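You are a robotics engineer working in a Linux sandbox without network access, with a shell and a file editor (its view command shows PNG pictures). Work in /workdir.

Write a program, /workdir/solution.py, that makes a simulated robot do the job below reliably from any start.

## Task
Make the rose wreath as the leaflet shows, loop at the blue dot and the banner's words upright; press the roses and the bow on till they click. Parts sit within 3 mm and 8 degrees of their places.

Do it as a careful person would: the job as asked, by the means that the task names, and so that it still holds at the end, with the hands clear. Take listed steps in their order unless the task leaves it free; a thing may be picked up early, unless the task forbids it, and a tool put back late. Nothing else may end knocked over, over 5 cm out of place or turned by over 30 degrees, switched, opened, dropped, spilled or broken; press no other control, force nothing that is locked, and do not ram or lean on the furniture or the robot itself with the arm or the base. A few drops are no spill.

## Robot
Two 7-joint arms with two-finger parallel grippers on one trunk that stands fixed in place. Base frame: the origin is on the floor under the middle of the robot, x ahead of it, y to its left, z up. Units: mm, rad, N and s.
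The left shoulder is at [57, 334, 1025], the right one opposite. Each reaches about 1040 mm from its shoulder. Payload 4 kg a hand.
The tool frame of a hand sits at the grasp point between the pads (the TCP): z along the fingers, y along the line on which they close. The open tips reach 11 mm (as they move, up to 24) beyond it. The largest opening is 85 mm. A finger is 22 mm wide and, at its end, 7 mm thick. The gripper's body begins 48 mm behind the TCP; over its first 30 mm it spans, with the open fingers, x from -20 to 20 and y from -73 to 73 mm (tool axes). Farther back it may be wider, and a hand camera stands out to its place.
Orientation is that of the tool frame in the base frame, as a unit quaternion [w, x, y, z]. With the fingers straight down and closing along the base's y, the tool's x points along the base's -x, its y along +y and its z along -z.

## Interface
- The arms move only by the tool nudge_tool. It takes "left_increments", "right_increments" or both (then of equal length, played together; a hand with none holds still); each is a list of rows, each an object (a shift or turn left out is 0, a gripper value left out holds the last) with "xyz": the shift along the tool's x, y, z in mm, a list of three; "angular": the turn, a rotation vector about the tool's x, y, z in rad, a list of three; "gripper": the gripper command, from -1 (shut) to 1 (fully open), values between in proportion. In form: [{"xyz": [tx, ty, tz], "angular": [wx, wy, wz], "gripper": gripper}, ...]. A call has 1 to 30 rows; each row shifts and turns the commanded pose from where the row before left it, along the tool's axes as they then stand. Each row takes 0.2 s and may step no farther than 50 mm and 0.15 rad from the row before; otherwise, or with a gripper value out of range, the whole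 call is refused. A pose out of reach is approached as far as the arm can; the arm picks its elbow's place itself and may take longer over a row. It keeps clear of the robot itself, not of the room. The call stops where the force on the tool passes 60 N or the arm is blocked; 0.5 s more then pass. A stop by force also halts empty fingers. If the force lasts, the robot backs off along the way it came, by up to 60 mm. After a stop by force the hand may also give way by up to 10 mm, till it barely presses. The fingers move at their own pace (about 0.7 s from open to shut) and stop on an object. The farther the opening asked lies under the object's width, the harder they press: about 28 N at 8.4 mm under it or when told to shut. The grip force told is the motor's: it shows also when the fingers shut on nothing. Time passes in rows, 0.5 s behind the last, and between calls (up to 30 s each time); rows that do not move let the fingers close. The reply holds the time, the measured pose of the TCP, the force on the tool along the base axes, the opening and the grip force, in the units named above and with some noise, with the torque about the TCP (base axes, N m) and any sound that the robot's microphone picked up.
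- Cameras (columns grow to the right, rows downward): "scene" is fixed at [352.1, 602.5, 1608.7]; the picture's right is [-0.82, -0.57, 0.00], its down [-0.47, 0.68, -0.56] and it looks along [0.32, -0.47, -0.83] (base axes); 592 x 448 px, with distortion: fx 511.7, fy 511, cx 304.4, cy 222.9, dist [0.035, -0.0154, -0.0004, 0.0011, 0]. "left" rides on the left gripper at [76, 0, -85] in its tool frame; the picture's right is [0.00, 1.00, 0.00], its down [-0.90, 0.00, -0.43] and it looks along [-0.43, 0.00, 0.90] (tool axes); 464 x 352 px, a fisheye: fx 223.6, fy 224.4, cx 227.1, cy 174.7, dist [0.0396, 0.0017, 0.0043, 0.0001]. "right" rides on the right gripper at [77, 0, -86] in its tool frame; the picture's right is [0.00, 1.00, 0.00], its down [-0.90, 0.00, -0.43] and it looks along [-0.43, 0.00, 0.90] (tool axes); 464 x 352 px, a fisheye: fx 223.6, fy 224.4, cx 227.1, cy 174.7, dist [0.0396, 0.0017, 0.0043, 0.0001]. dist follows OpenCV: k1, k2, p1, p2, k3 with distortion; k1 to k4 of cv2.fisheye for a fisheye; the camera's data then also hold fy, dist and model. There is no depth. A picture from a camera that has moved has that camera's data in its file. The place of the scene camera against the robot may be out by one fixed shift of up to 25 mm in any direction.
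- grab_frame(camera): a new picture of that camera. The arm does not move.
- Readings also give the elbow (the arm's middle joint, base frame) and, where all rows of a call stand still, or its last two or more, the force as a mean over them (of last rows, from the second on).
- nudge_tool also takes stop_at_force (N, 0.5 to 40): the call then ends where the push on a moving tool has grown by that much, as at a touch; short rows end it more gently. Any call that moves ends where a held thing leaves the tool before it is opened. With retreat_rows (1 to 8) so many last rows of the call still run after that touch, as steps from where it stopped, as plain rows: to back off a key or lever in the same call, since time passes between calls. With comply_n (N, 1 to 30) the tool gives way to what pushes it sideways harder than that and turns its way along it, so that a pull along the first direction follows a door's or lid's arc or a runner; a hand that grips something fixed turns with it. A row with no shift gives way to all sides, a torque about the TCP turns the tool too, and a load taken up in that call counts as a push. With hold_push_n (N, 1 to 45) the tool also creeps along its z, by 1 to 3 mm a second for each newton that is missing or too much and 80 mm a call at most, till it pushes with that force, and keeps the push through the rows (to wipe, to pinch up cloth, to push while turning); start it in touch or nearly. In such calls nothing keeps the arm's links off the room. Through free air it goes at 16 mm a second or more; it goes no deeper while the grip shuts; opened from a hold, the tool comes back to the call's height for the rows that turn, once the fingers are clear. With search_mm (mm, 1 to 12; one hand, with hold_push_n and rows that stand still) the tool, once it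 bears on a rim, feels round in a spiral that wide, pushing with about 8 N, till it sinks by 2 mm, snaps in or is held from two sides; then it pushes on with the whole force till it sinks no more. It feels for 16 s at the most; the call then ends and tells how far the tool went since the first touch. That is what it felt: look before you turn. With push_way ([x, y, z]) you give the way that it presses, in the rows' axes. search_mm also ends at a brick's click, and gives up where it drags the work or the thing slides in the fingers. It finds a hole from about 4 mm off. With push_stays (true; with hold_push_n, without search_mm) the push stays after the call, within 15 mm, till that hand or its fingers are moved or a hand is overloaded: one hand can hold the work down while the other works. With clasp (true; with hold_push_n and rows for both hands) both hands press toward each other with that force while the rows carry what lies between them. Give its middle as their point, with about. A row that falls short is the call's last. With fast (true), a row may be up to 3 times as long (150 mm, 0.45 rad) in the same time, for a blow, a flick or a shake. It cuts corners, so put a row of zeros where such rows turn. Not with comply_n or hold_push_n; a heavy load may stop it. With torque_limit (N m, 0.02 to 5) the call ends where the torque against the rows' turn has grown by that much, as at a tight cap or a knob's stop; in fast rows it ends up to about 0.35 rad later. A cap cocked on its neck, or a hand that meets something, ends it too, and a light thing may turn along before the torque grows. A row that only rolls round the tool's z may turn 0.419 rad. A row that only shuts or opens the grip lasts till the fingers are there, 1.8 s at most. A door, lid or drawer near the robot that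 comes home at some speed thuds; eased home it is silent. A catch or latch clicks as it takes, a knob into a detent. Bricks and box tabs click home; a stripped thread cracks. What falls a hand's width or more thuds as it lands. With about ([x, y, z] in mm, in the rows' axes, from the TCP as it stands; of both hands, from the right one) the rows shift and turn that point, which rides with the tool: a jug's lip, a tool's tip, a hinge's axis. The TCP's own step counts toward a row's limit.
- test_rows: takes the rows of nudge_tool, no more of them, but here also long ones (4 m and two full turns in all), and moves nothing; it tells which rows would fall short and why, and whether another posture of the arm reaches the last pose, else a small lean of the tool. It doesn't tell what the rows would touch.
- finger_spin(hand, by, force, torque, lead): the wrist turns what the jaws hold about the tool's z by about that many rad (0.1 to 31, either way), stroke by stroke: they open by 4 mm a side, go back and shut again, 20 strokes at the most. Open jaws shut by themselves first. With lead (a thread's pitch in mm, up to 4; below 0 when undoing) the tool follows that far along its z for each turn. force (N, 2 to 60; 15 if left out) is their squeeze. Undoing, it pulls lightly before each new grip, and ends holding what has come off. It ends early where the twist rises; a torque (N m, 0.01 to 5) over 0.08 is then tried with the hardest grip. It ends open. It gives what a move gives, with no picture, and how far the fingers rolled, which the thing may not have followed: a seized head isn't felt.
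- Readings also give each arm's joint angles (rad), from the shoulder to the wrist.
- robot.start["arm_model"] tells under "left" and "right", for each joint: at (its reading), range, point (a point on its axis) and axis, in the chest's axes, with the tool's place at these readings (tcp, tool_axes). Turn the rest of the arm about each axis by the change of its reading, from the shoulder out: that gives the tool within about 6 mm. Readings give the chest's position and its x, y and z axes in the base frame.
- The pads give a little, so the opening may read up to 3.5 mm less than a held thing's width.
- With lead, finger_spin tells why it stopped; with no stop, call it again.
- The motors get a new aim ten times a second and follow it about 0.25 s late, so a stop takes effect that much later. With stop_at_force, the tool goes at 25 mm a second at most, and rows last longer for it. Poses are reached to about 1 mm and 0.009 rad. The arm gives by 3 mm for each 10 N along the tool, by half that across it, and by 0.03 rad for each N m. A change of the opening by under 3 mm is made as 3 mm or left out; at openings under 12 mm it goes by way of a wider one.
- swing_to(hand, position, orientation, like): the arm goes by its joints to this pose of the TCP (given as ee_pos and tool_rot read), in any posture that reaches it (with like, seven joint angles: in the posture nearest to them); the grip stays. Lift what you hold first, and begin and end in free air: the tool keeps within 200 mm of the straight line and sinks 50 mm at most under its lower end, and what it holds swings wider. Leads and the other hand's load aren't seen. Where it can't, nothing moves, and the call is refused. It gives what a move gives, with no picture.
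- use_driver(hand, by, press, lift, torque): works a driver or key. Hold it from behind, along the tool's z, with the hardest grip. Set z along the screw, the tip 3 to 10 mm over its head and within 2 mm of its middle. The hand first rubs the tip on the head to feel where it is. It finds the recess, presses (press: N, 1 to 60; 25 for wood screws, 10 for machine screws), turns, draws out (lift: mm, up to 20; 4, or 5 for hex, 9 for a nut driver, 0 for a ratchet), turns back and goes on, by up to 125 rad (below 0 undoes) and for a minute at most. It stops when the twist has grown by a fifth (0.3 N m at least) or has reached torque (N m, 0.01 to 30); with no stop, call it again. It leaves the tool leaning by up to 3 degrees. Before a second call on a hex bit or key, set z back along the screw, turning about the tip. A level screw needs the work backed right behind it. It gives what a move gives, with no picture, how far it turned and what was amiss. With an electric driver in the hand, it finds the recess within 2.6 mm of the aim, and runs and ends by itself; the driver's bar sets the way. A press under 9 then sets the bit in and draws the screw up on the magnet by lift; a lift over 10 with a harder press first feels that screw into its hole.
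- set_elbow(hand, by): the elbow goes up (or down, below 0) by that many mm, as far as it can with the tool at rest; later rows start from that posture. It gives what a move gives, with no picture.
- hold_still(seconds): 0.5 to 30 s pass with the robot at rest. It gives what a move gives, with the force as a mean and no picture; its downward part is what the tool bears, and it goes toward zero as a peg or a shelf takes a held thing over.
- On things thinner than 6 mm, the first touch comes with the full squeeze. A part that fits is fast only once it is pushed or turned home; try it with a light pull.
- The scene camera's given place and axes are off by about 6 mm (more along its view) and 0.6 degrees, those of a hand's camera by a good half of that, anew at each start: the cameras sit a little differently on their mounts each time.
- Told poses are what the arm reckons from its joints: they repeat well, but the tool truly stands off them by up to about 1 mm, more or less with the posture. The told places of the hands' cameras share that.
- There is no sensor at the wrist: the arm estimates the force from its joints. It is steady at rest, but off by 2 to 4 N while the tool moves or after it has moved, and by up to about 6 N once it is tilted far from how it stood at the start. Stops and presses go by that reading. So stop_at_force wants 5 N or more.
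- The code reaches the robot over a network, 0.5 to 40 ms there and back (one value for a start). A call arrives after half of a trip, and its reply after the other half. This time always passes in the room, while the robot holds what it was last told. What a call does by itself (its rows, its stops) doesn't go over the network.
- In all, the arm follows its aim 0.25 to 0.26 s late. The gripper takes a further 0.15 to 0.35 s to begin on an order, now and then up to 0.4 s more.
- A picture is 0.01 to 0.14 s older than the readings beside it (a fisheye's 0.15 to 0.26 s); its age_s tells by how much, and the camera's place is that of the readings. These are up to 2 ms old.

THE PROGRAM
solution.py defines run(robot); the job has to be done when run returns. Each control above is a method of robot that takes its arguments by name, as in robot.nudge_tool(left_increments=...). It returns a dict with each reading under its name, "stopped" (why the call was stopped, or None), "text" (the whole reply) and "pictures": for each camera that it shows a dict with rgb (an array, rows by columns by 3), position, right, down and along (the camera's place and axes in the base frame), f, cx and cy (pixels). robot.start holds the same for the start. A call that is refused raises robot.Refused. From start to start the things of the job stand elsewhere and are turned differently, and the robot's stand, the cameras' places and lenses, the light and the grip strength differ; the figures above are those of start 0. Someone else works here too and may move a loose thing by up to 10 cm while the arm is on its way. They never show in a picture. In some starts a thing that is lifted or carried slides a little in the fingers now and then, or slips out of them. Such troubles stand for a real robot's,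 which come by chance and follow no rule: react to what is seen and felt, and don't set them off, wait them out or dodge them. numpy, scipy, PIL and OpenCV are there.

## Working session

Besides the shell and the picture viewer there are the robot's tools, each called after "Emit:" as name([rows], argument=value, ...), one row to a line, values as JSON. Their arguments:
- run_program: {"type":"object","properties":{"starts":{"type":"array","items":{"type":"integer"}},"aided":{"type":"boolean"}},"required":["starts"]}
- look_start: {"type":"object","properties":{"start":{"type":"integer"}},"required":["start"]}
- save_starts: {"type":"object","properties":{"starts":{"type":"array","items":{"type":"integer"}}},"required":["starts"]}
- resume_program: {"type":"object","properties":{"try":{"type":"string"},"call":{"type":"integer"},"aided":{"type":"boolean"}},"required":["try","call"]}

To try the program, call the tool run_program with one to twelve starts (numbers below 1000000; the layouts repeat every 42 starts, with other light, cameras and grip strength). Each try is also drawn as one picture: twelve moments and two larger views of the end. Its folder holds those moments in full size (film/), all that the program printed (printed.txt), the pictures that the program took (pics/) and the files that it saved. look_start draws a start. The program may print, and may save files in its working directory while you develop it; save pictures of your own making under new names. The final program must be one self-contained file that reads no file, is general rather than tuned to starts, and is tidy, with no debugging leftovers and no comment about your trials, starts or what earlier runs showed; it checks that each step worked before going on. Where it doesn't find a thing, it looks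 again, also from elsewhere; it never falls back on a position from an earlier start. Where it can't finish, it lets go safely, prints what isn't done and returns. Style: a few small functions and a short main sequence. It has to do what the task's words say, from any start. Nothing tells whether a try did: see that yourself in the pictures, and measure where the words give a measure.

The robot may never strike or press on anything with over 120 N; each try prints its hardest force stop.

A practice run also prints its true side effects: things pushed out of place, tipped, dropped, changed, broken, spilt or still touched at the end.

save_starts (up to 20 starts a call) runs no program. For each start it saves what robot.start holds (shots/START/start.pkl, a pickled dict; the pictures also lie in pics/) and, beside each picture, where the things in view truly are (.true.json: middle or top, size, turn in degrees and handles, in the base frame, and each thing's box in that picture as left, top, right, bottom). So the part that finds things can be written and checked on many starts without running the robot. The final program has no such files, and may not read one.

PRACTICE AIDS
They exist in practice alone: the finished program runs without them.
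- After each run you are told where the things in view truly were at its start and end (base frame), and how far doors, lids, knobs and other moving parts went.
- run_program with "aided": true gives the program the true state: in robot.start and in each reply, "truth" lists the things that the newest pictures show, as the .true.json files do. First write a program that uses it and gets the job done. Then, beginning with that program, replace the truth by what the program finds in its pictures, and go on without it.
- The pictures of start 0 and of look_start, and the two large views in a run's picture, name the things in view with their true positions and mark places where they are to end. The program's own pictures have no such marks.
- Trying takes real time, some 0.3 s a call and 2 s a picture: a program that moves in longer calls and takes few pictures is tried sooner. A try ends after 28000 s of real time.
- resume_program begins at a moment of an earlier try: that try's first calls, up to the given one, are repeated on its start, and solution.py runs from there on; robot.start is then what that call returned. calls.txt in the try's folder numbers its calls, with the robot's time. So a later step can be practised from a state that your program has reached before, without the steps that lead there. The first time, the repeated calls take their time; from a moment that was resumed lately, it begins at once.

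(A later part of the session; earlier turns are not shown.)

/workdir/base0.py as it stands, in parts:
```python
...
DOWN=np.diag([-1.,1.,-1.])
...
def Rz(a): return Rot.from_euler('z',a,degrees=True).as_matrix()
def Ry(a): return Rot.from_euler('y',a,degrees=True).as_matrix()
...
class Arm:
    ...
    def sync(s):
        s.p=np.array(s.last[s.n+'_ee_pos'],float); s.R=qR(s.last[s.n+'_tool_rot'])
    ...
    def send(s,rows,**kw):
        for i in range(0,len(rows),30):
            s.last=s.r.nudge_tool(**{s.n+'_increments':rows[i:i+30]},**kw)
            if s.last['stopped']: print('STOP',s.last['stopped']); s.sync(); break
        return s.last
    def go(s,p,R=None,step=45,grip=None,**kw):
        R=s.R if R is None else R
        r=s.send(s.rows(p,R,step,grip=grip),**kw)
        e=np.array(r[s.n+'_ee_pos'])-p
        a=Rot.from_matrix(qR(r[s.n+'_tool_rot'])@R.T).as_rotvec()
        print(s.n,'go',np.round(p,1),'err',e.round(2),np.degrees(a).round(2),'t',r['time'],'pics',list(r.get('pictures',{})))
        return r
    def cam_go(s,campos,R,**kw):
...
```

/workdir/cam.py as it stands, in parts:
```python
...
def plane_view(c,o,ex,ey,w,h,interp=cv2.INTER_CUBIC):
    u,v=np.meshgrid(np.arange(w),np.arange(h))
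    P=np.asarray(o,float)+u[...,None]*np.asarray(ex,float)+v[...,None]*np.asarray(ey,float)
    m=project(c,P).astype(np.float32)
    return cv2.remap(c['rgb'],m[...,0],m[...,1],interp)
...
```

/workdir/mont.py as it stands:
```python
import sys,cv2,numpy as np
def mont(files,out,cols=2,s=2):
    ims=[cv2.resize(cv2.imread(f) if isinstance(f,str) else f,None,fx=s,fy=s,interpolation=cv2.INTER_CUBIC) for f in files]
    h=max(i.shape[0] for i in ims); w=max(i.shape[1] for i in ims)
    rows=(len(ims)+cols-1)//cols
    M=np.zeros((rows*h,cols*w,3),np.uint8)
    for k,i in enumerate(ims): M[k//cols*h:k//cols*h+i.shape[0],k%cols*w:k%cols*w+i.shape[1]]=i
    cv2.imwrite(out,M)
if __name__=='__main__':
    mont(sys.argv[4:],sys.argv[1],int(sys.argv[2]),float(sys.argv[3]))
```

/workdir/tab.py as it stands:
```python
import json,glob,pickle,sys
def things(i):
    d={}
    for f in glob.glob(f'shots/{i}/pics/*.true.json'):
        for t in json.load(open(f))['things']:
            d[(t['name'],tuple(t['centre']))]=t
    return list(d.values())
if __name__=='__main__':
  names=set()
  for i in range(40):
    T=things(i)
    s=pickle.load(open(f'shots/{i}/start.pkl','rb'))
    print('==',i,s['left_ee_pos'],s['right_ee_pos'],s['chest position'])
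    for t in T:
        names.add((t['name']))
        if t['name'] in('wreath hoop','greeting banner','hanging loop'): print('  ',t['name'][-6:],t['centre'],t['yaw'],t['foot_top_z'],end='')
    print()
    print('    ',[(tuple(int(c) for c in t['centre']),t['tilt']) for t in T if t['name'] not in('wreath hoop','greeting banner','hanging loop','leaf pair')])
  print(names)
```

Emit:
run_program(starts=[0])

```text
start 0: the program ran to its end; ended at 52 s after 61 calls; force stops 0; side effects: none; picture: runs/005_start0/film.png
truly, at the start (base frame, mm): wreath hoop middle [693.0, 67.0, 765.0], turned -90.0 degrees; greeting banner middle [790.0, 344.0, 769.0], turned -93.0 degrees; hanging loop middle [691.0, 260.0, 769.0], turned 177.0 degrees; leaf pair middle [585.0, 447.0, 768.0], turned -93.0 degrees; leaf pair middle [580.0, 355.0, 768.0], turned -93.0 degrees; leaf pair middle [575.0, 263.0, 768.0], turned -93.0 degrees; leaf pair middle [643.0, 444.0, 768.0], turned -93.0 degrees; leaf pair middle [638.0, 352.0, 768.0], turned -93.0 degrees; leaf pair middle [633.0, 260.0, 768.0], turned -93.0 degrees; leaf pair middle [701.0, 441.0, 768.0], turned -93.0 degrees; leaf pair middle [696.0, 349.0, 768.0], turned -93.0 degrees; wreath rose middle [674.0, -269.0, 774.0], turned 123.0 degrees; wreath rose middle [574.0, -117.0, 774.0], turned 135.0 degrees; wreath rose middle [833.0, -239.0, 774.0], turned 122.0 degrees; wreath rose middle [586.0, -329.0, 774.0], turned -95.0 degrees; wreath rose middle [662.0, -356.0, 774.0], turned -17.0 degrees
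truly, at the end (base frame, mm): wreath hoop middle [693.0, 67.0, 765.0], turned -90.0 degrees; greeting banner middle [790.0, 344.0, 769.0], turned -93.0 degrees; hanging loop middle [691.0, 260.0, 769.0], turned 177.0 degrees; leaf pair middle [585.0, 447.0, 768.0], turned -93.0 degrees; leaf pair middle [580.0, 355.0, 768.0], turned -93.0 degrees; leaf pair middle [575.0, 263.0, 768.0], turned -93.0 degrees; leaf pair middle [643.0, 444.0, 768.0], turned -93.0 degrees; leaf pair middle [638.0, 352.0, 768.0], turned -93.0 degrees; leaf pair middle [633.0, 260.0, 768.0], turned -93.0 degrees; leaf pair middle [701.0, 441.0, 768.0], turned -93.0 degrees; leaf pair middle [696.0, 349.0, 768.0], turned -93.0 degrees; wreath rose middle [674.0, -269.0, 774.0], turned 123.0 degrees; wreath rose middle [574.0, -117.0, 774.0], turned 135.0 degrees; wreath rose middle [833.0, -239.0, 774.0], turned 122.0 degrees; wreath rose middle [586.0, -329.0, 774.0], turned -95.0 degrees; wreath rose middle [662.0, -356.0, 774.0], turned -17.0 degrees
left go [ 450  420 1080] err [ 0.8 -0.3  0.3] [-0.11  0.    0.11] t 2.3 pics []
right go [ 700 -100 1050] err [-27.5   1.6  -3. ] [0. 0. 0.] t 4.6 pics []
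right go [ 861.6 -100.  1023.3] err [-27.61   1.3   -3.02] [ 0.21 -0.   -0.14] t 7.5 pics []
right go [913.7 -67.  867.1] err [-26.84   0.3   -2.72] [ 0.06 -0.1  -0.1 ] t 9.6 pics []
right go [915.9 -70.  870.5] err [-27.64   1.6   -2.56] [ 0.11 -0.1  -0.2 ] t 11.7 pics []
right go [912.1 -64.  864.6] err [-27.79   0.7   -2.91] [ 0.07 -0.1  -0.35] t 13.1 pics []
right go [914.8 -62.  868.8] err [-27.04   0.6   -2.09] [ 0.11 -0.1  -0.2 ] t 14.6 pics []
right go [912.6 -72.  865.4] err [-27.04   1.    -3.15] [ 0.16 -0.1  -0.04] t 16.0 pics []
right go [916.5  83.  871.3] err [-27.29   1.    -3.39] [-0.04  0.1  -0.16] t 18.1 pics []
right go [913.7  80.  867.1] err [-27.14   1.8   -2.92] [-0.1  -0.   -0.06] t 19.5 pics []
right go [914.8  86.  868.8] err [-27.14   0.9   -3.49] [ 0.06  0.1  -0.1 ] t 21.1 pics []
right go [916.5 208.  871.3] err [-28.99 -60.4   -4.19] [ 0.1  -0.    0.06] t 23.6 pics []
right go [914.8 205.  868.8] err [-29.64 -59.9   -4.09] [ 0.24 -0.1   0.27] t 25.0 pics []
right go [963.2 208.  942.3] err [-71.34 -64.2  -67.67] [ 0.18 -0.1   0.37] t 27.3 pics []
right go [963.2 108.  942.3] err [-71.54 -64.4  -67.47] [ 0.13 -0.1   0.47] t 29.6 pics []
right go [963.2   8.  942.3] err [-70.74 -63.2  -69.47] [ 0.08 -0.    0.31] t 32.1 pics []
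right go [963.2 -92.  942.3] err [-70.04 -64.2  -68.37] [ 0.18 -0.    0.37] t 34.9 pics []
right go [1010.   -92.  1013.2] err [-70.59 -63.6  -67.24] [ 0.14 -0.    0.21] t 36.9 pics []
right go [1008.3  -95.  1010.7] err [-70.94 -63.9  -67.74] [ 0.18 -0.    0.37] t 38.3 pics []
right go [1010.     8.  1013.2] err [-70.69 -64.6  -67.74] [ 0.14 -0.    0.21] t 40.8 pics []
right go [1010.   108.  1013.2] err [-70.89 -64.8  -66.94] [ 0.14 -0.    0.21] t 44.2 pics []
right go [1010.   208.  1013.2] err [ -73.09 -129.9   -67.14] [ 0.28 -0.26  0.43] t 47.3 pics []
right go [ 861.6 -100.  1023.3] err [ -70.31 -129.9   -70.32] [ 0.13 -0.26  0.47] t 51.9 pics []
```

```bash
cd /workdir; cat > lf.py <<'E'
from cam import *; import pickle
from mont import mont
P=pickle.load(open('runs/005_start0/pics.pkl','rb'))
o=np.array([890,268,750.]); eu=np.array([0,-1.,0]); ev=np.array([.55,0,.835]); n=np.array([-.835,0,.55])
def view(k,u,v,half,res):
    N=int(2*half/res)
    return plane_view(P['lf%02d'%k],o+(u-half)*eu+(v+half)*ev,eu*res,-ev*res,N,N)[:,:,::-1]
mont([view(0,335,50,55,.125),view(5,185,50,55,.125),view(8,60,50,55,.125),view(14,360,215,55,.125)],'v/a.png',2,1)
E
python3 lf.py
```

```text
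(no output)
```

View /workdir/v/a.png

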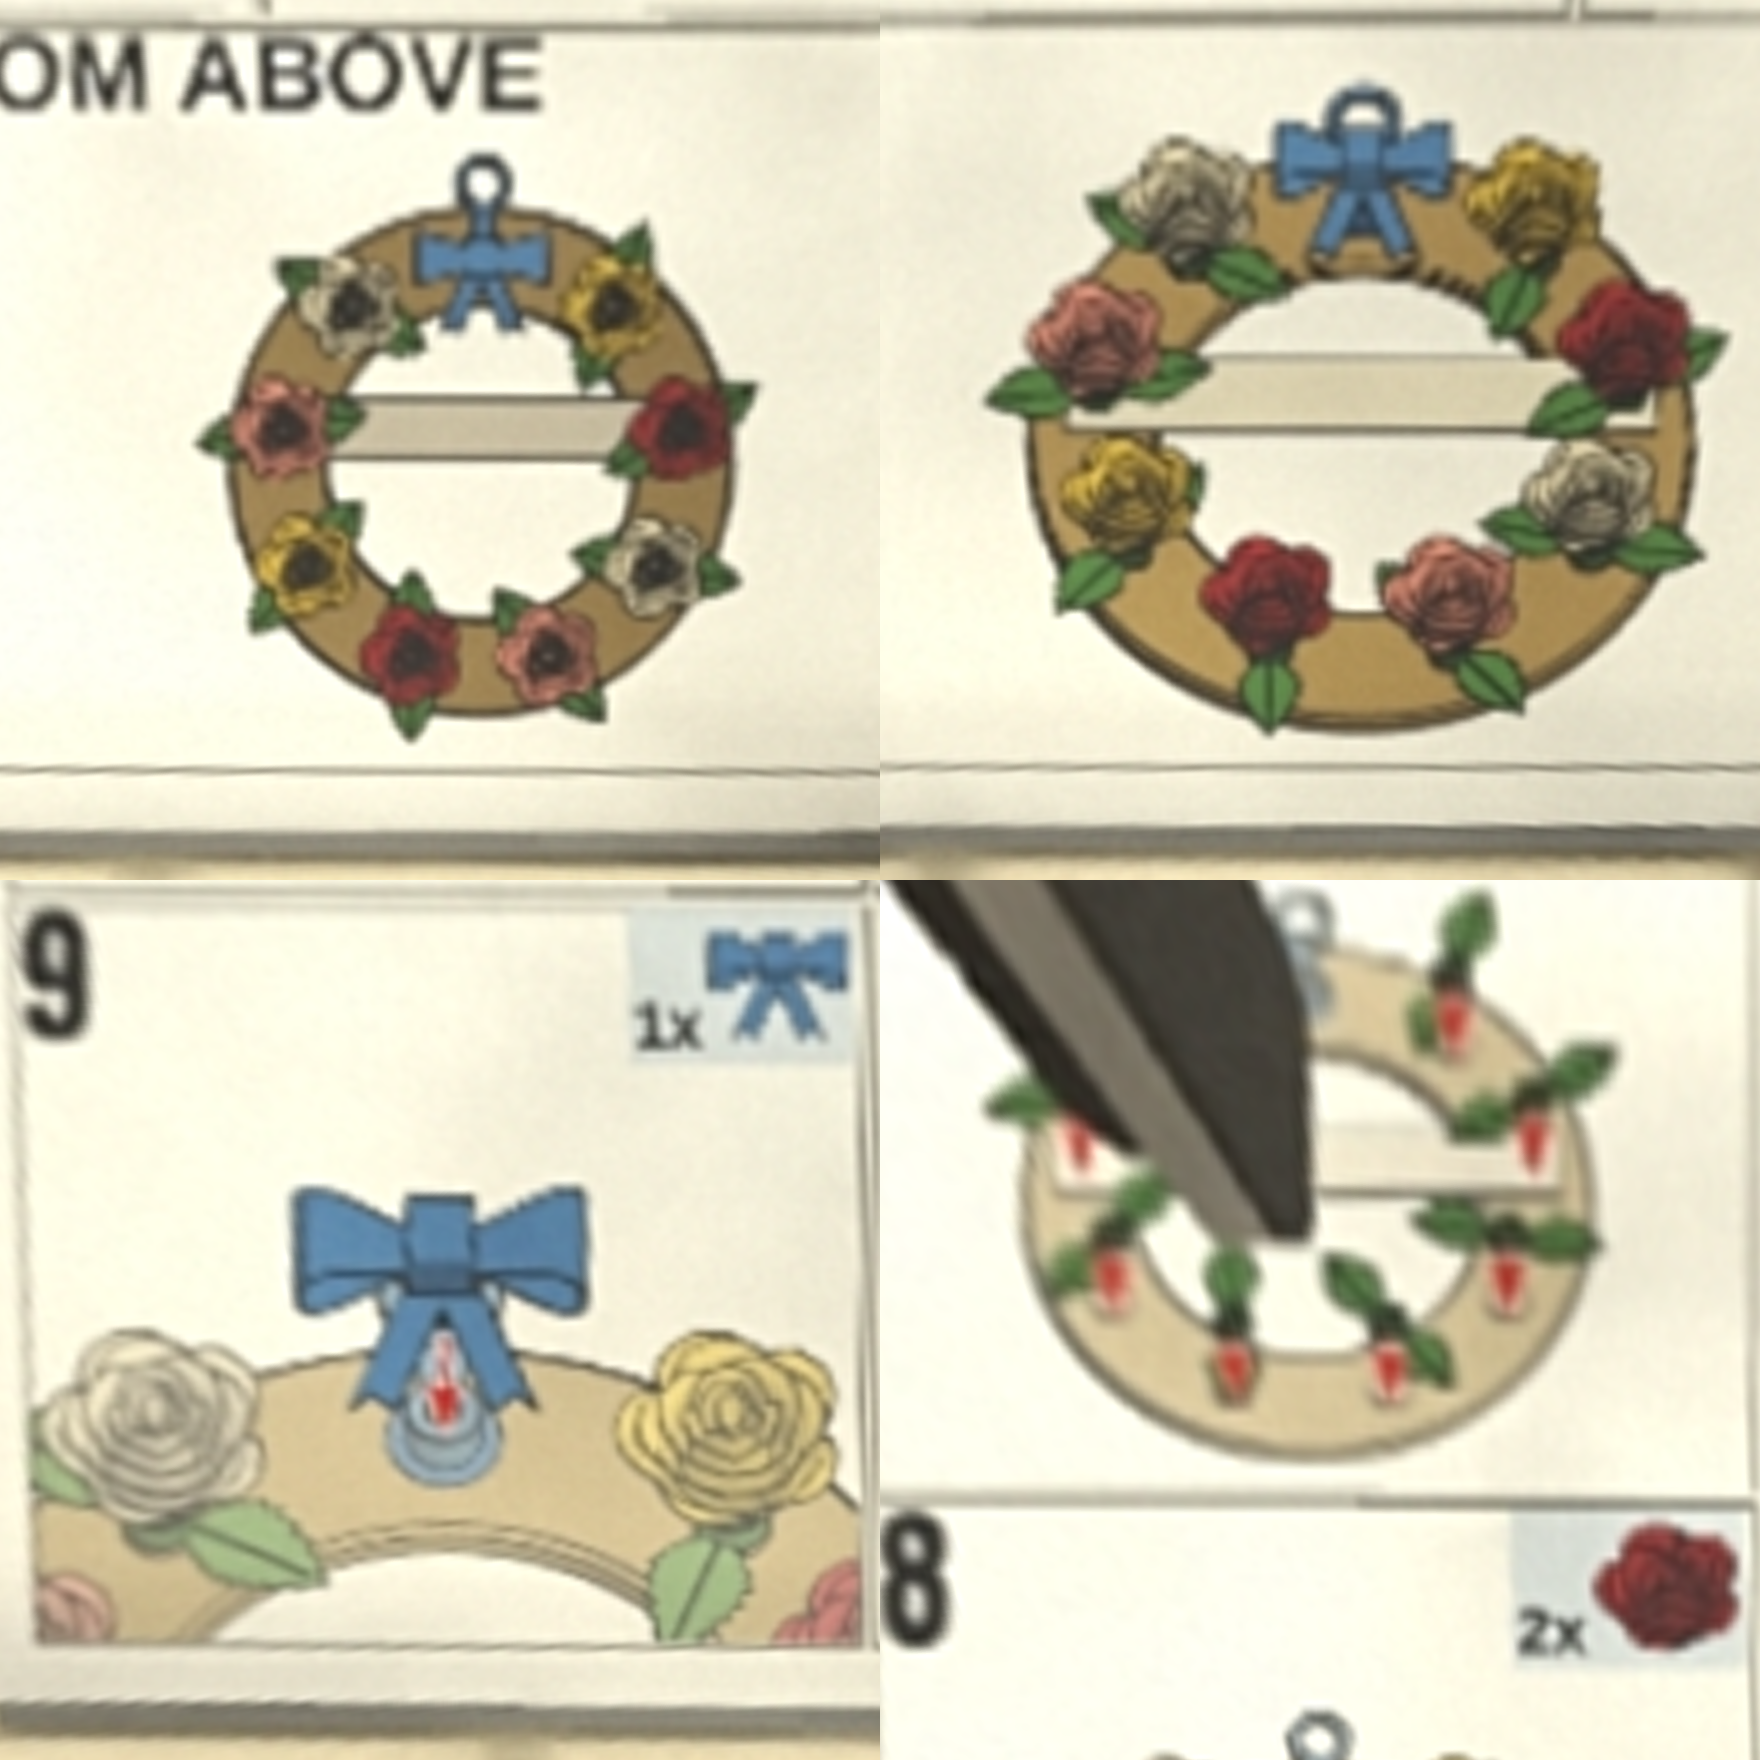

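```bash
cd /workdir; cat > ov.py <<'E'
from cam import *; import pickle
from mont import mont
from tab import things
A=[];B=[]
for i in range(42):
    s=pickle.load(open(f'shots/{i}/start.pkl','rb'))
    T=things(i); lp=[t for t in T if t['name']=='hanging loop'][0]['centre']
    c=s['pictures']['scene']
    im=plane_view(c,[lp[0]+260,lp[1]+270,760],[0,-2.2,0],[-2.2,0,0],480,220)[:,:,::-1].copy()
    cv2.putText(im,str(i),(5,25),0,0.9,(0,0,255),2); A.append(im)
mont(A[:21],'v/a.png',3,1.25);mont(A[21:],'v/b.png',3,1.25)
E
python3 ov.py
```

```text
(no output)
```

View /workdir/v/a.png

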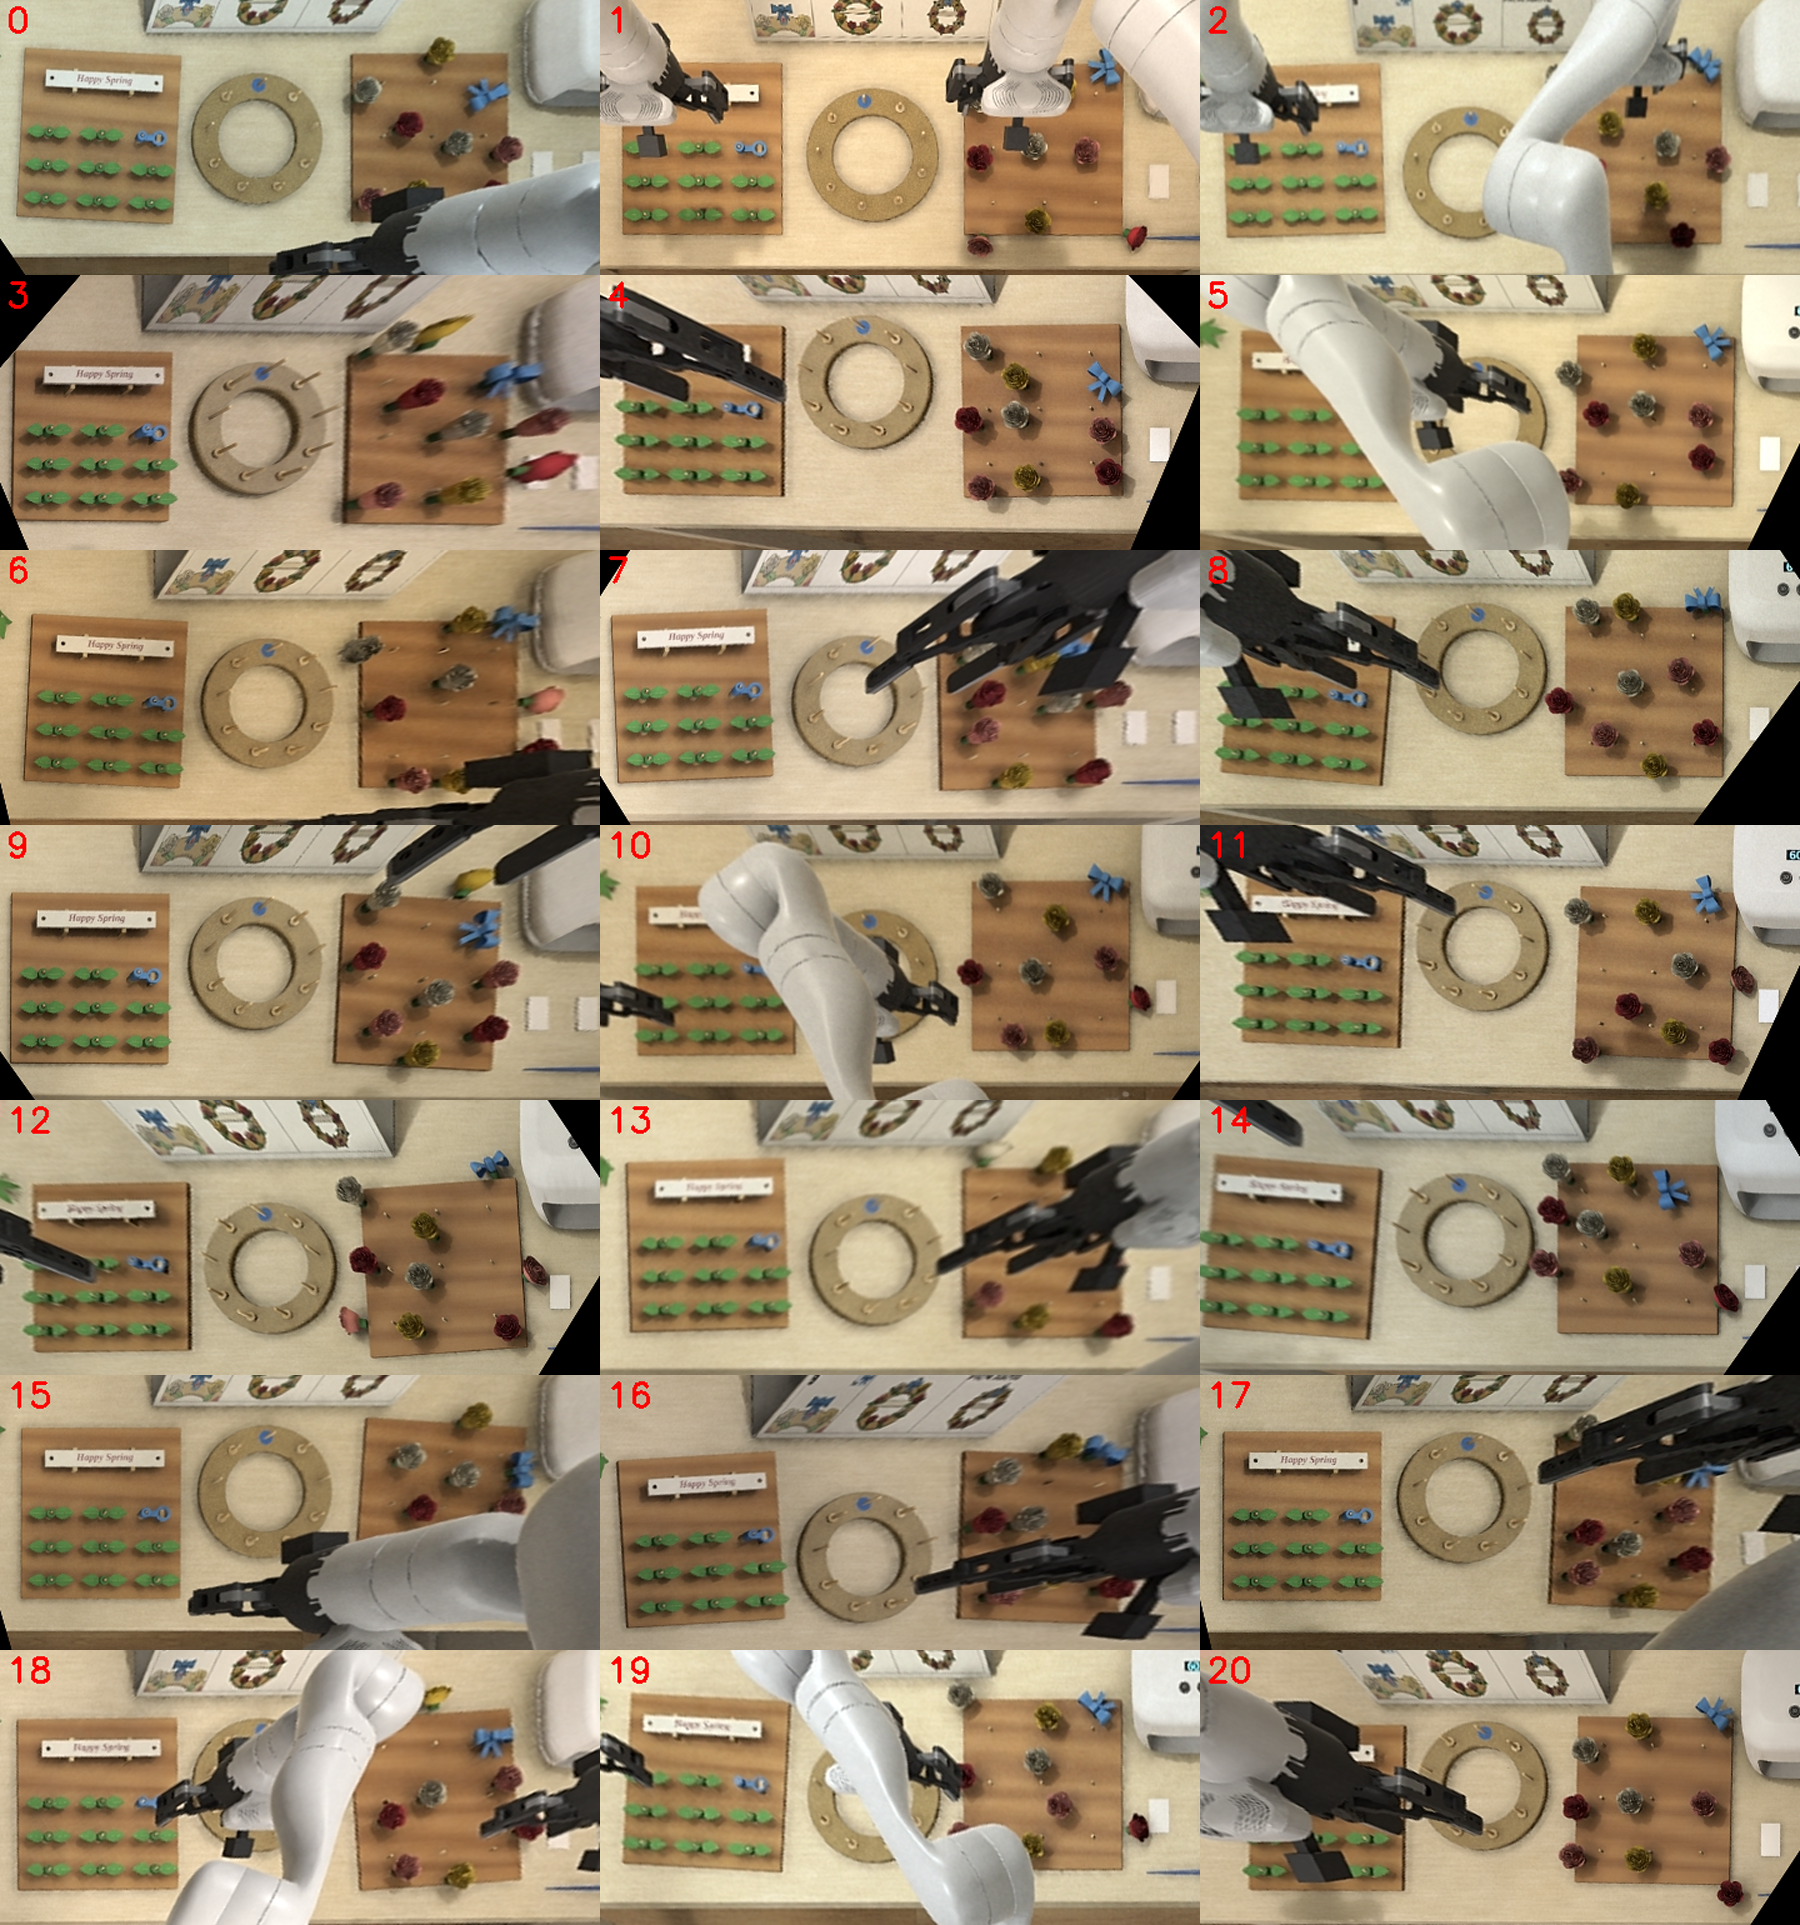

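View /workdir/v/b.png

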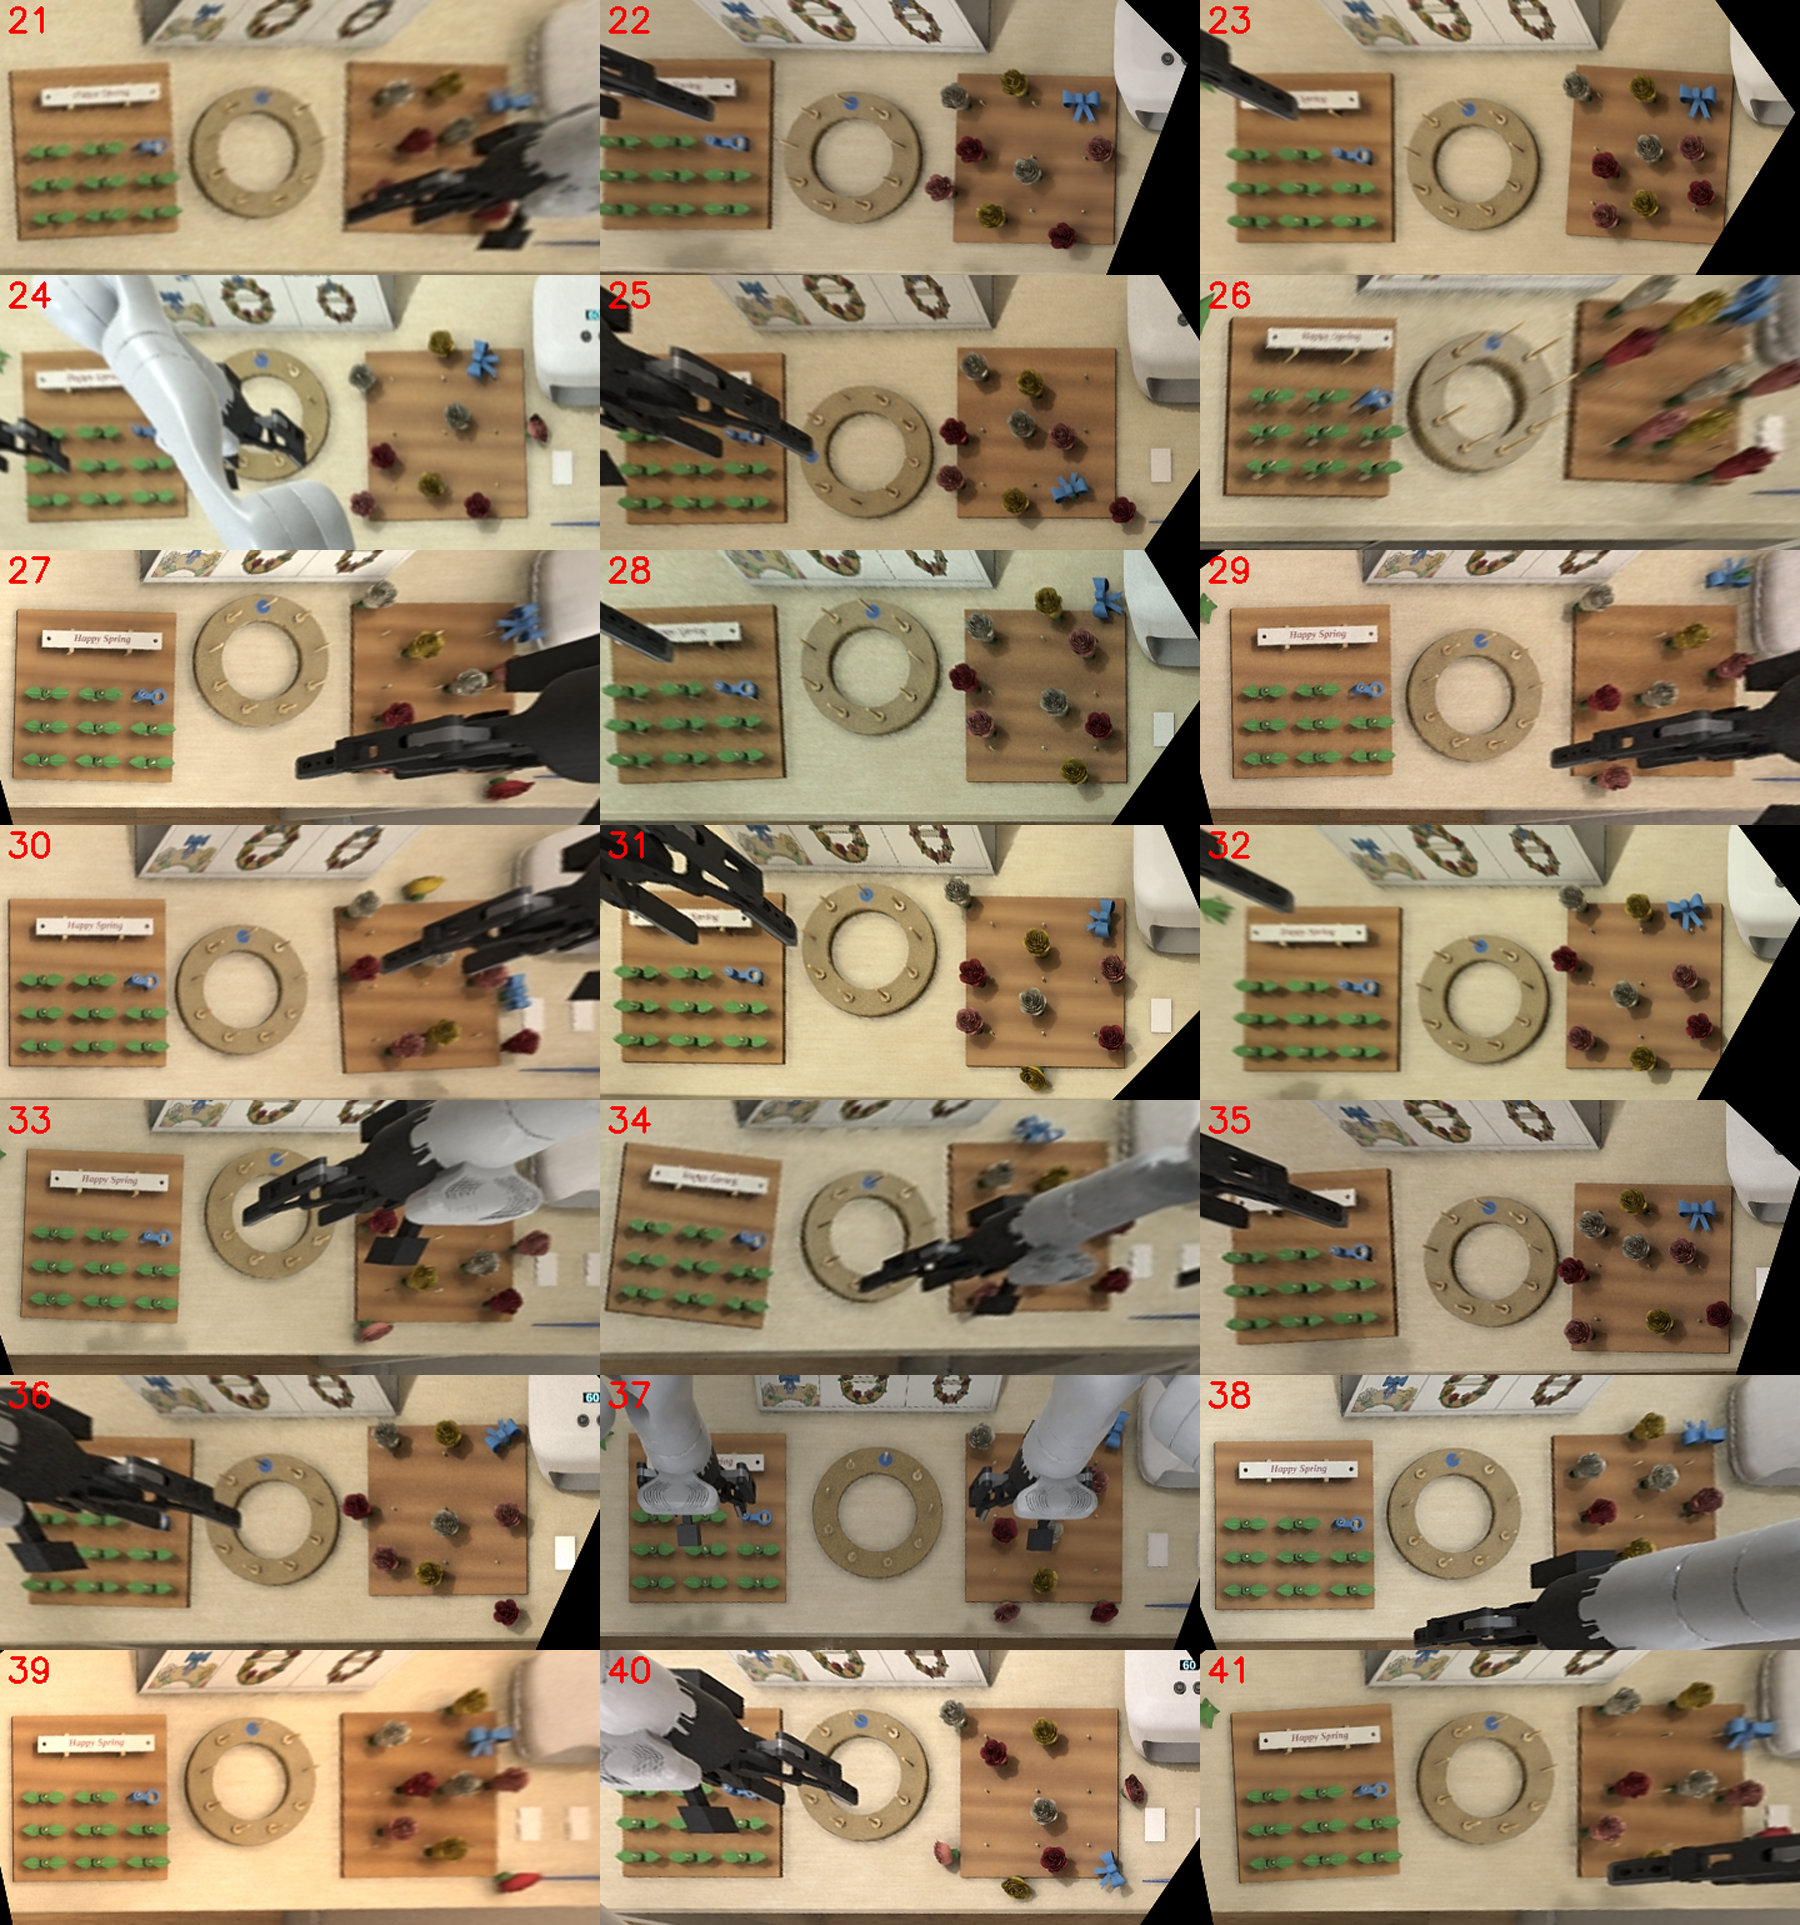

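```bash
cd /workdir; python3 - <<'E'
import re
s=open('base0.py').read()
s=s.replace("""        print(s.n,'go',np.round(p,1),'err',e.round(2),np.degrees(a).round(2),'t',r['time'],'pics',list(r.get('pictures',{})))
""","""        if np.linalg.norm(e)>2 or np.linalg.norm(a)>.02:
            print(s.n,'go',np.round(p,1),'err',e.round(2),np.degrees(a).round(2),'t',r['time']); s.sync()
""")
open('base0.py','w').write(s)
E
python3 -c "
from tab import things
for a,b in((0,42),(12,54),(1,43)):
    print(sorted((t['name'][-4:],t['centre'],t['yaw'],t['tilt']) for t in things(a) if t['name']!='leaf pair'));print(sorted((t['name'][-4:],t['centre'],t['yaw'],t['tilt']) for t in things(b) if t['name']!='leaf pair'))
"
cat base0.py > solution.py; cat >> solution.py <<'E'
def run(robot):
    L=Arm(robot,'left'); Rr=Arm(robot,'right')
    pics={}
    def shot(a,name):
        a.send([{}]); st={k:v for k,v in a.last.items() if k.startswith(a.n)}
        r=robot.grab_frame(camera=a.n); pics[name]=dict(r['pictures'][a.n],state=st,truth=r.get('truth'))
        return r
    # start 32: hoop 525,8 ; loop 541,216
    Rr.go([450,-400,1000],DOWN)
    H=np.array([525,8,760.])
    def view(a,name,tgt,yaw,tilt,back,side=0):
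        R=Rz(yaw)@Ry(-tilt)@DOWN
        a.go(np.array(tgt)-R@np.array([side,0,back]),R); shot(a,name)
    L.go([525,100,950],DOWN)
    k=0
    for yaw in (0,-45,-90,-135,-90,0,45):
        for tilt,back,side in ((0,130,70),(20,100,40),(-15,100,60)):
            view(L,'Lh%02d'%k,H,yaw,tilt,back,side); k+=1
    L.go([525,100,900],DOWN)
    k=0
    for yaw,tilt,back,side in ((0,0,40,76),(0,0,40,0),(0,25,45,20),(0,45,55,20),(-90,0,40,76),(-90,0,40,0),(-90,25,45,20),(-90,45,55,20)):
        for nm,t in (('leaf',[483,308,768]),('loop',[541,216,768]),('ban',[635,305,769]),('peg',[433,38,768])):
            view(L,'L%s%d'%(nm,k),t,yaw,tilt,back+(25 if nm=='peg' else 0),side)
        k+=1
    L.go([500,400,950],DOWN)
    k=0
    for yaw in (0,45,90,135,90,0):
        for tilt,back,side in ((0,130,70),(20,100,40)):
            view(Rr,'Rh%02d'%k,H,yaw,tilt,back,side); k+=1
    k=0
    for yaw,tilt,back,side in ((0,0,50,76),(0,0,50,0),(0,25,55,20),(0,50,70,20),(70,0,50,76),(70,25,55,20),(70,50,70,20),(-50,25,55,20),(-50,45,70,20)):
        for nm,t in (('rose',[519,-267,775]),('bow',[660,-375,775])):
            view(Rr,'R%s%d'%(nm,k),t,yaw,tilt,back,side)
        k+=1
    print(pics['Rbow0']['truth'])
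    pickle.dump(pics,open('pics.pkl','wb'))
E
```

```text
[('hoop', [693.0, 67.0, 765.0], -90.0, 0), ('loop', [691.0, 260.0, 769.0], 177.0, 0), ('nner', [790.0, 344.0, 769.0], -93.0, 0), ('rose', [574.0, -117.0, 774.0], 135.0, 0), ('rose', [586.0, -329.0, 774.0], -95.0, 0), ('rose', [662.0, -356.0, 774.0], -17.0, 0), ('rose', [674.0, -269.0, 774.0], 123.0, 0), ('rose', [833.0, -239.0, 774.0], 122.0, 0)]
[('hoop', [693.0, 67.0, 765.0], -90.0, 0), ('loop', [691.0, 260.0, 769.0], 177.0, 0), ('nner', [790.0, 344.0, 769.0], -93.0, 0), ('rose', [574.0, -117.0, 774.0], 135.0, 0), ('rose', [586.0, -329.0, 774.0], -95.0, 0), ('rose', [662.0, -356.0, 774.0], -17.0, 0), ('rose', [674.0, -269.0, 774.0], 123.0, 0), ('rose', [833.0, -239.0, 774.0], 122.0, 0)]
[('hoop', [637.0, -35.0, 765.0], -87.0, 0), ('loop', [641.0, 166.0, 769.0], 180.0, 0), ('nner', [735.0, 255.0, 769.0], -90.0, 0), ('rose', [513.0, -471.0, 774.0], 0.0, 0), ('rose', [536.0, -193.0, 765.0], 28.0, 60), ('rose', [602.0, -321.0, 774.0], -6.0, 0), ('rose', [615.0, -506.0, 765.0], -166.0, 59), ('rose', [687.0, -331.0, 774.0], -106.0, 0)]
[('hoop', [637.0, -35.0, 765.0], -87.0, 0), ('loop', [641.0, 166.0, 769.0], 180.0, 0), ('nner', [735.0, 255.0, 769.0], -90.0, 0), ('rose', [513.0, -471.0, 774.0], 0.0, 0), ('rose', [536.0, -193.0, 765.0], 28.0, 60), ('rose', [602.0, -321.0, 774.0], -6.0, 0), ('rose', [615.0, -506.0, 765.0], -166.0, 59), ('rose', [687.0, -331.0, 774.0], -106.0, 0)]
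[('hoop', [534.0, -44.0, 765.0], -81.0, 0), ('loop', [541.0, 166.0, 769.0], 180.0, 0), ('nner', [635.0, 255.0, 769.0], -90.0, 0), ('rose', [377.0, -233.0, 765.0], -80.0, 60), ('rose', [391.0, -501.0, 765.0], 138.0, 59), ('rose', [533.0, -412.0, 774.0], 114.0, 0), ('rose', [541.0, -321.0, 774.0], 150.0, 0), ('rose', [640.0, -372.0, 774.0], 114.0, 0)]
[('hoop', [534.0, -44.0, 765.0], -81.0, 0), ('loop', [541.0, 166.0, 769.0], 180.0, 0), ('nner', [635.0, 255.0, 769.0], -90.0, 0), ('rose', [377.0, -233.0, 765.0], -80.0, 60), ('rose', [391.0, -501.0, 765.0], 138.0, 59), ('rose', [533.0, -412.0, 774.0], 114.0, 0), ('rose', [541.0, -321.0, 774.0], 150.0, 0), ('rose', [640.0, -372.0, 774.0], 114.0, 0)]
```

Emit:
run_program(starts=[32], aided=true)

```text
start 32: the program ran to its end; ended at 219 s after 253 calls; force stops 0; side effects: none; picture: runs/006_start32/film.png
truly, at the start (base frame, mm): wreath hoop middle [525.0, 8.0, 765.0], turned -89.0 degrees; greeting banner middle [635.0, 305.0, 769.0], turned -90.0 degrees; hanging loop middle [541.0, 216.0, 769.0], turned 180.0 degrees; leaf pair middle [425.0, 397.0, 768.0], turned -90.0 degrees; leaf pair middle [425.0, 305.0, 768.0], turned -90.0 degrees; leaf pair middle [425.0, 213.0, 768.0], turned -90.0 degrees; leaf pair middle [483.0, 397.0, 768.0], turned -90.0 degrees; leaf pair middle [483.0, 305.0, 768.0], turned -90.0 degrees; leaf pair middle [483.0, 213.0, 768.0], turned -90.0 degrees; leaf pair middle [541.0, 397.0, 768.0], turned -90.0 degrees; leaf pair middle [541.0, 305.0, 768.0], turned -90.0 degrees; wreath rose middle [519.0, -267.0, 774.0], turned -171.0 degrees; wreath rose middle [443.0, -190.0, 774.0], turned 103.0 degrees; wreath rose middle [672.0, -290.0, 774.0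], turned 139.0 degrees; wreath rose middle [464.0, -396.0, 774.0], turned -61.0 degrees; wreath rose middle [551.0, -370.0, 774.0], turned -90.0 degrees
truly, at the end (base frame, mm): wreath hoop middle [525.0, 8.0, 765.0], turned -89.0 degrees; greeting banner middle [635.0, 305.0, 769.0], turned -90.0 degrees; hanging loop middle [541.0, 216.0, 769.0], turned 180.0 degrees; leaf pair middle [425.0, 397.0, 768.0], turned -90.0 degrees; leaf pair middle [425.0, 305.0, 768.0], turned -90.0 degrees; leaf pair middle [425.0, 213.0, 768.0], turned -90.0 degrees; leaf pair middle [483.0, 397.0, 768.0], turned -90.0 degrees; leaf pair middle [483.0, 305.0, 768.0], turned -90.0 degrees; leaf pair middle [483.0, 213.0, 768.0], turned -90.0 degrees; leaf pair middle [541.0, 397.0, 768.0], turned -90.0 degrees; leaf pair middle [541.0, 305.0, 768.0], turned -90.0 degrees; wreath rose middle [519.0, -267.0, 774.0], turned -171.0 degrees; wreath rose middle [443.0, -190.0, 774.0], turned 103.0 degrees; wreath rose middle [672.0, -290.0, 774.0], turned 139.0 degrees; wreath rose middle [464.0, -396.0, 774.0], turned -61.0 degrees; wreath rose middle [551.0, -370.0, 774.0], turned -90.0 degrees
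1.7
right go [525.  78. 890.] err [  1.3 -24.2  -8.2] [  5.85  -2.27 -12.92] t 163.1
right go [525.   11.4 867.7] err [ 2.   41.41 13.85] [-13.74   0.48 -13.06] t 164.5
right go [ 478.2 -267.   835.3] err [ 31.87 -18.9   -0.92] [ 0.05  4.46 -0.1 ] t 186.0
[{'name': 'wreath hoop', 'centre': [525.0, 8.0, 765.0], 'size': [232.0, 228.0, 31.0], 'yaw': -89.0, 'tilt': 0, 'foot_top_z': [750.0, 781.0]}, {'name': 'greeting banner', 'centre': [635.0, 305.0, 769.0], 'size': [205.0, 28.0, 3.0], 'yaw': -90.0, 'tilt': 0, 'foot_top_z': [768.0, 771.0]}, {'name': 'hanging loop', 'centre': [541.0, 216.0, 769.0], 'size': [26.0, 54.0, 11.0], 'yaw': 180.0, 'tilt': 0, 'foot_top_z': [764.0, 775.0]}, {'name': 'leaf pair', 'centre': [425.0, 397.0, 768.0], 'size': [80.0, 23.0, 8.0], 'yaw': -90.0, 'tilt': 0, 'foot_top_z': [764.0, 772.0]}, {'name': 'leaf pair', 'centre': [425.0, 305.0, 768.0], 'size': [80.0, 23.0, 8.0], 'yaw': -90.0, 'tilt': 0, 'foot_top_z': [764.0, 772.0]}, {'name': 'leaf pair', 'centre': [425.0, 213.0, 768.0], 'size': [80.0, 23.0, 8.0], 'yaw': -90.0, 'tilt': 0, 'foot_top_z': [764.0, 772.0]}, {'name': 'leaf pair', 'centre': [483.0, 397.0, 768.0], 'size': [80.0, 23.0, 8.0], 'yaw': -90.0, 'tilt': 0, 'foot_top_z': [764.0, 772.0]}, {'name': 'leaf pair', 'centre': [483.0, 305.0, 768.0], 'size': [80.0, 23.0, 8.0], 'yaw': -90.0, 'tilt': 0, 'foot_top_z': [764.0, 772.0]}, {'name': 'leaf pair', 'centre': [483.0, 213.0, 768.0], 'size': [80.0, 23.0, 8.0], 'yaw': -90.0, 'tilt': 0, 'foot_top_z': [764.0, 772.0]}, {'name': 'leaf pair', 'centre': [541.0, 397.0, 768.0], 'size': [80.0, 23.0, 8.0], 'yaw': -90.0, 'tilt': 0, 'foot_top_z': [764.0, 772.0]}, {'name': 'leaf pair', 'centre': [541.0, 305.0, 768.0], 'size': [80.0, 23.0, 8.0], 'yaw': -90.0, 'tilt': 0, 'foot_top_z': [764.0, 772.0]}, {'name': 'wreath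 rose', 'centre': [519.0, -267.0, 774.0], 'size': [44.0, 44.0, 36.0], 'yaw': -171.0, 'tilt': 0, 'foot_top_z': [756.0, 791.0]}, {'name': 'wreath rose', 'centre': [443.0, -190.0, 774.0], 'size': [44.0, 44.0, 36.0], 'yaw': 103.0, 'tilt': 0, 'foot_top_z': [756.0, 791.0]}, {'name': 'wreath rose', 'centre': [672.0, -290.0, 774.0], 'size': [44.0, 44.0, 36.0], 'yaw': 139.0, 'tilt': 0, 'foot_top_z': [756.0, 791.0]}, {'name': 'wreath rose', 'centre': [464.0, -396.0, 774.0], 'size': [44.0, 44.0, 36.0], 'yaw': -61.0, 'tilt': 0, 'foot_top_z': [756.0, 791.0]}, {'name': 'wreath rose', 'centre': [551.0, -370.0, 774.0], 'size': [44.0, 44.0, 36.0], 'yaw': -90.0, 'tilt': 0, 'foot_top_z': [756.0, 791.0]}]
```

```bash
cd /workdir; cat > crops.py <<'E'
from cam import *; import pickle
from mont import mont
def look_at(c,tgt,half,n=400,up=None):
    d=np.array(tgt,float)-c['position']; d/=np.linalg.norm(d)
    ex=np.array(c['right']); ex=ex-d*(ex@d); ex/=np.linalg.norm(ex); ey=np.cross(d,ex)
    ex,ey=-ex,-ey
    r=2*half/n
    return plane_view(c,np.array(tgt)-half*ex-half*ey,ex*r,ey*r,n,n)[:,:,::-1].copy()
if __name__=='__main__':
    P=pickle.load(open('runs/006_start32/pics.pkl','rb'))
    A=[look_at(P['Lleaf%d'%k],[483,305,768],45,440) for k in (0,3,4,7)]+[look_at(P['Lloop%d'%k],[541,216,768],35,440) for k in (0,2,3,7)]+[look_at(P['Lpeg%d'%k],[438,38,768],25,440) for k in (0,2,3,7)]
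    mont(A,'v/a.png',4,1)
    A=[look_at(P['Rrose%d'%k],[519,-267,775],35,440) for k in (0,1,3,6)]+[look_at(P['Rbow%d'%k],[660,-375,775],50,440) for k in (0,1,2,3,5,6,7,8)]
    mont(A,'v/b.png',4,1)
E
python3 crops.py
```

```text
(no output)
```

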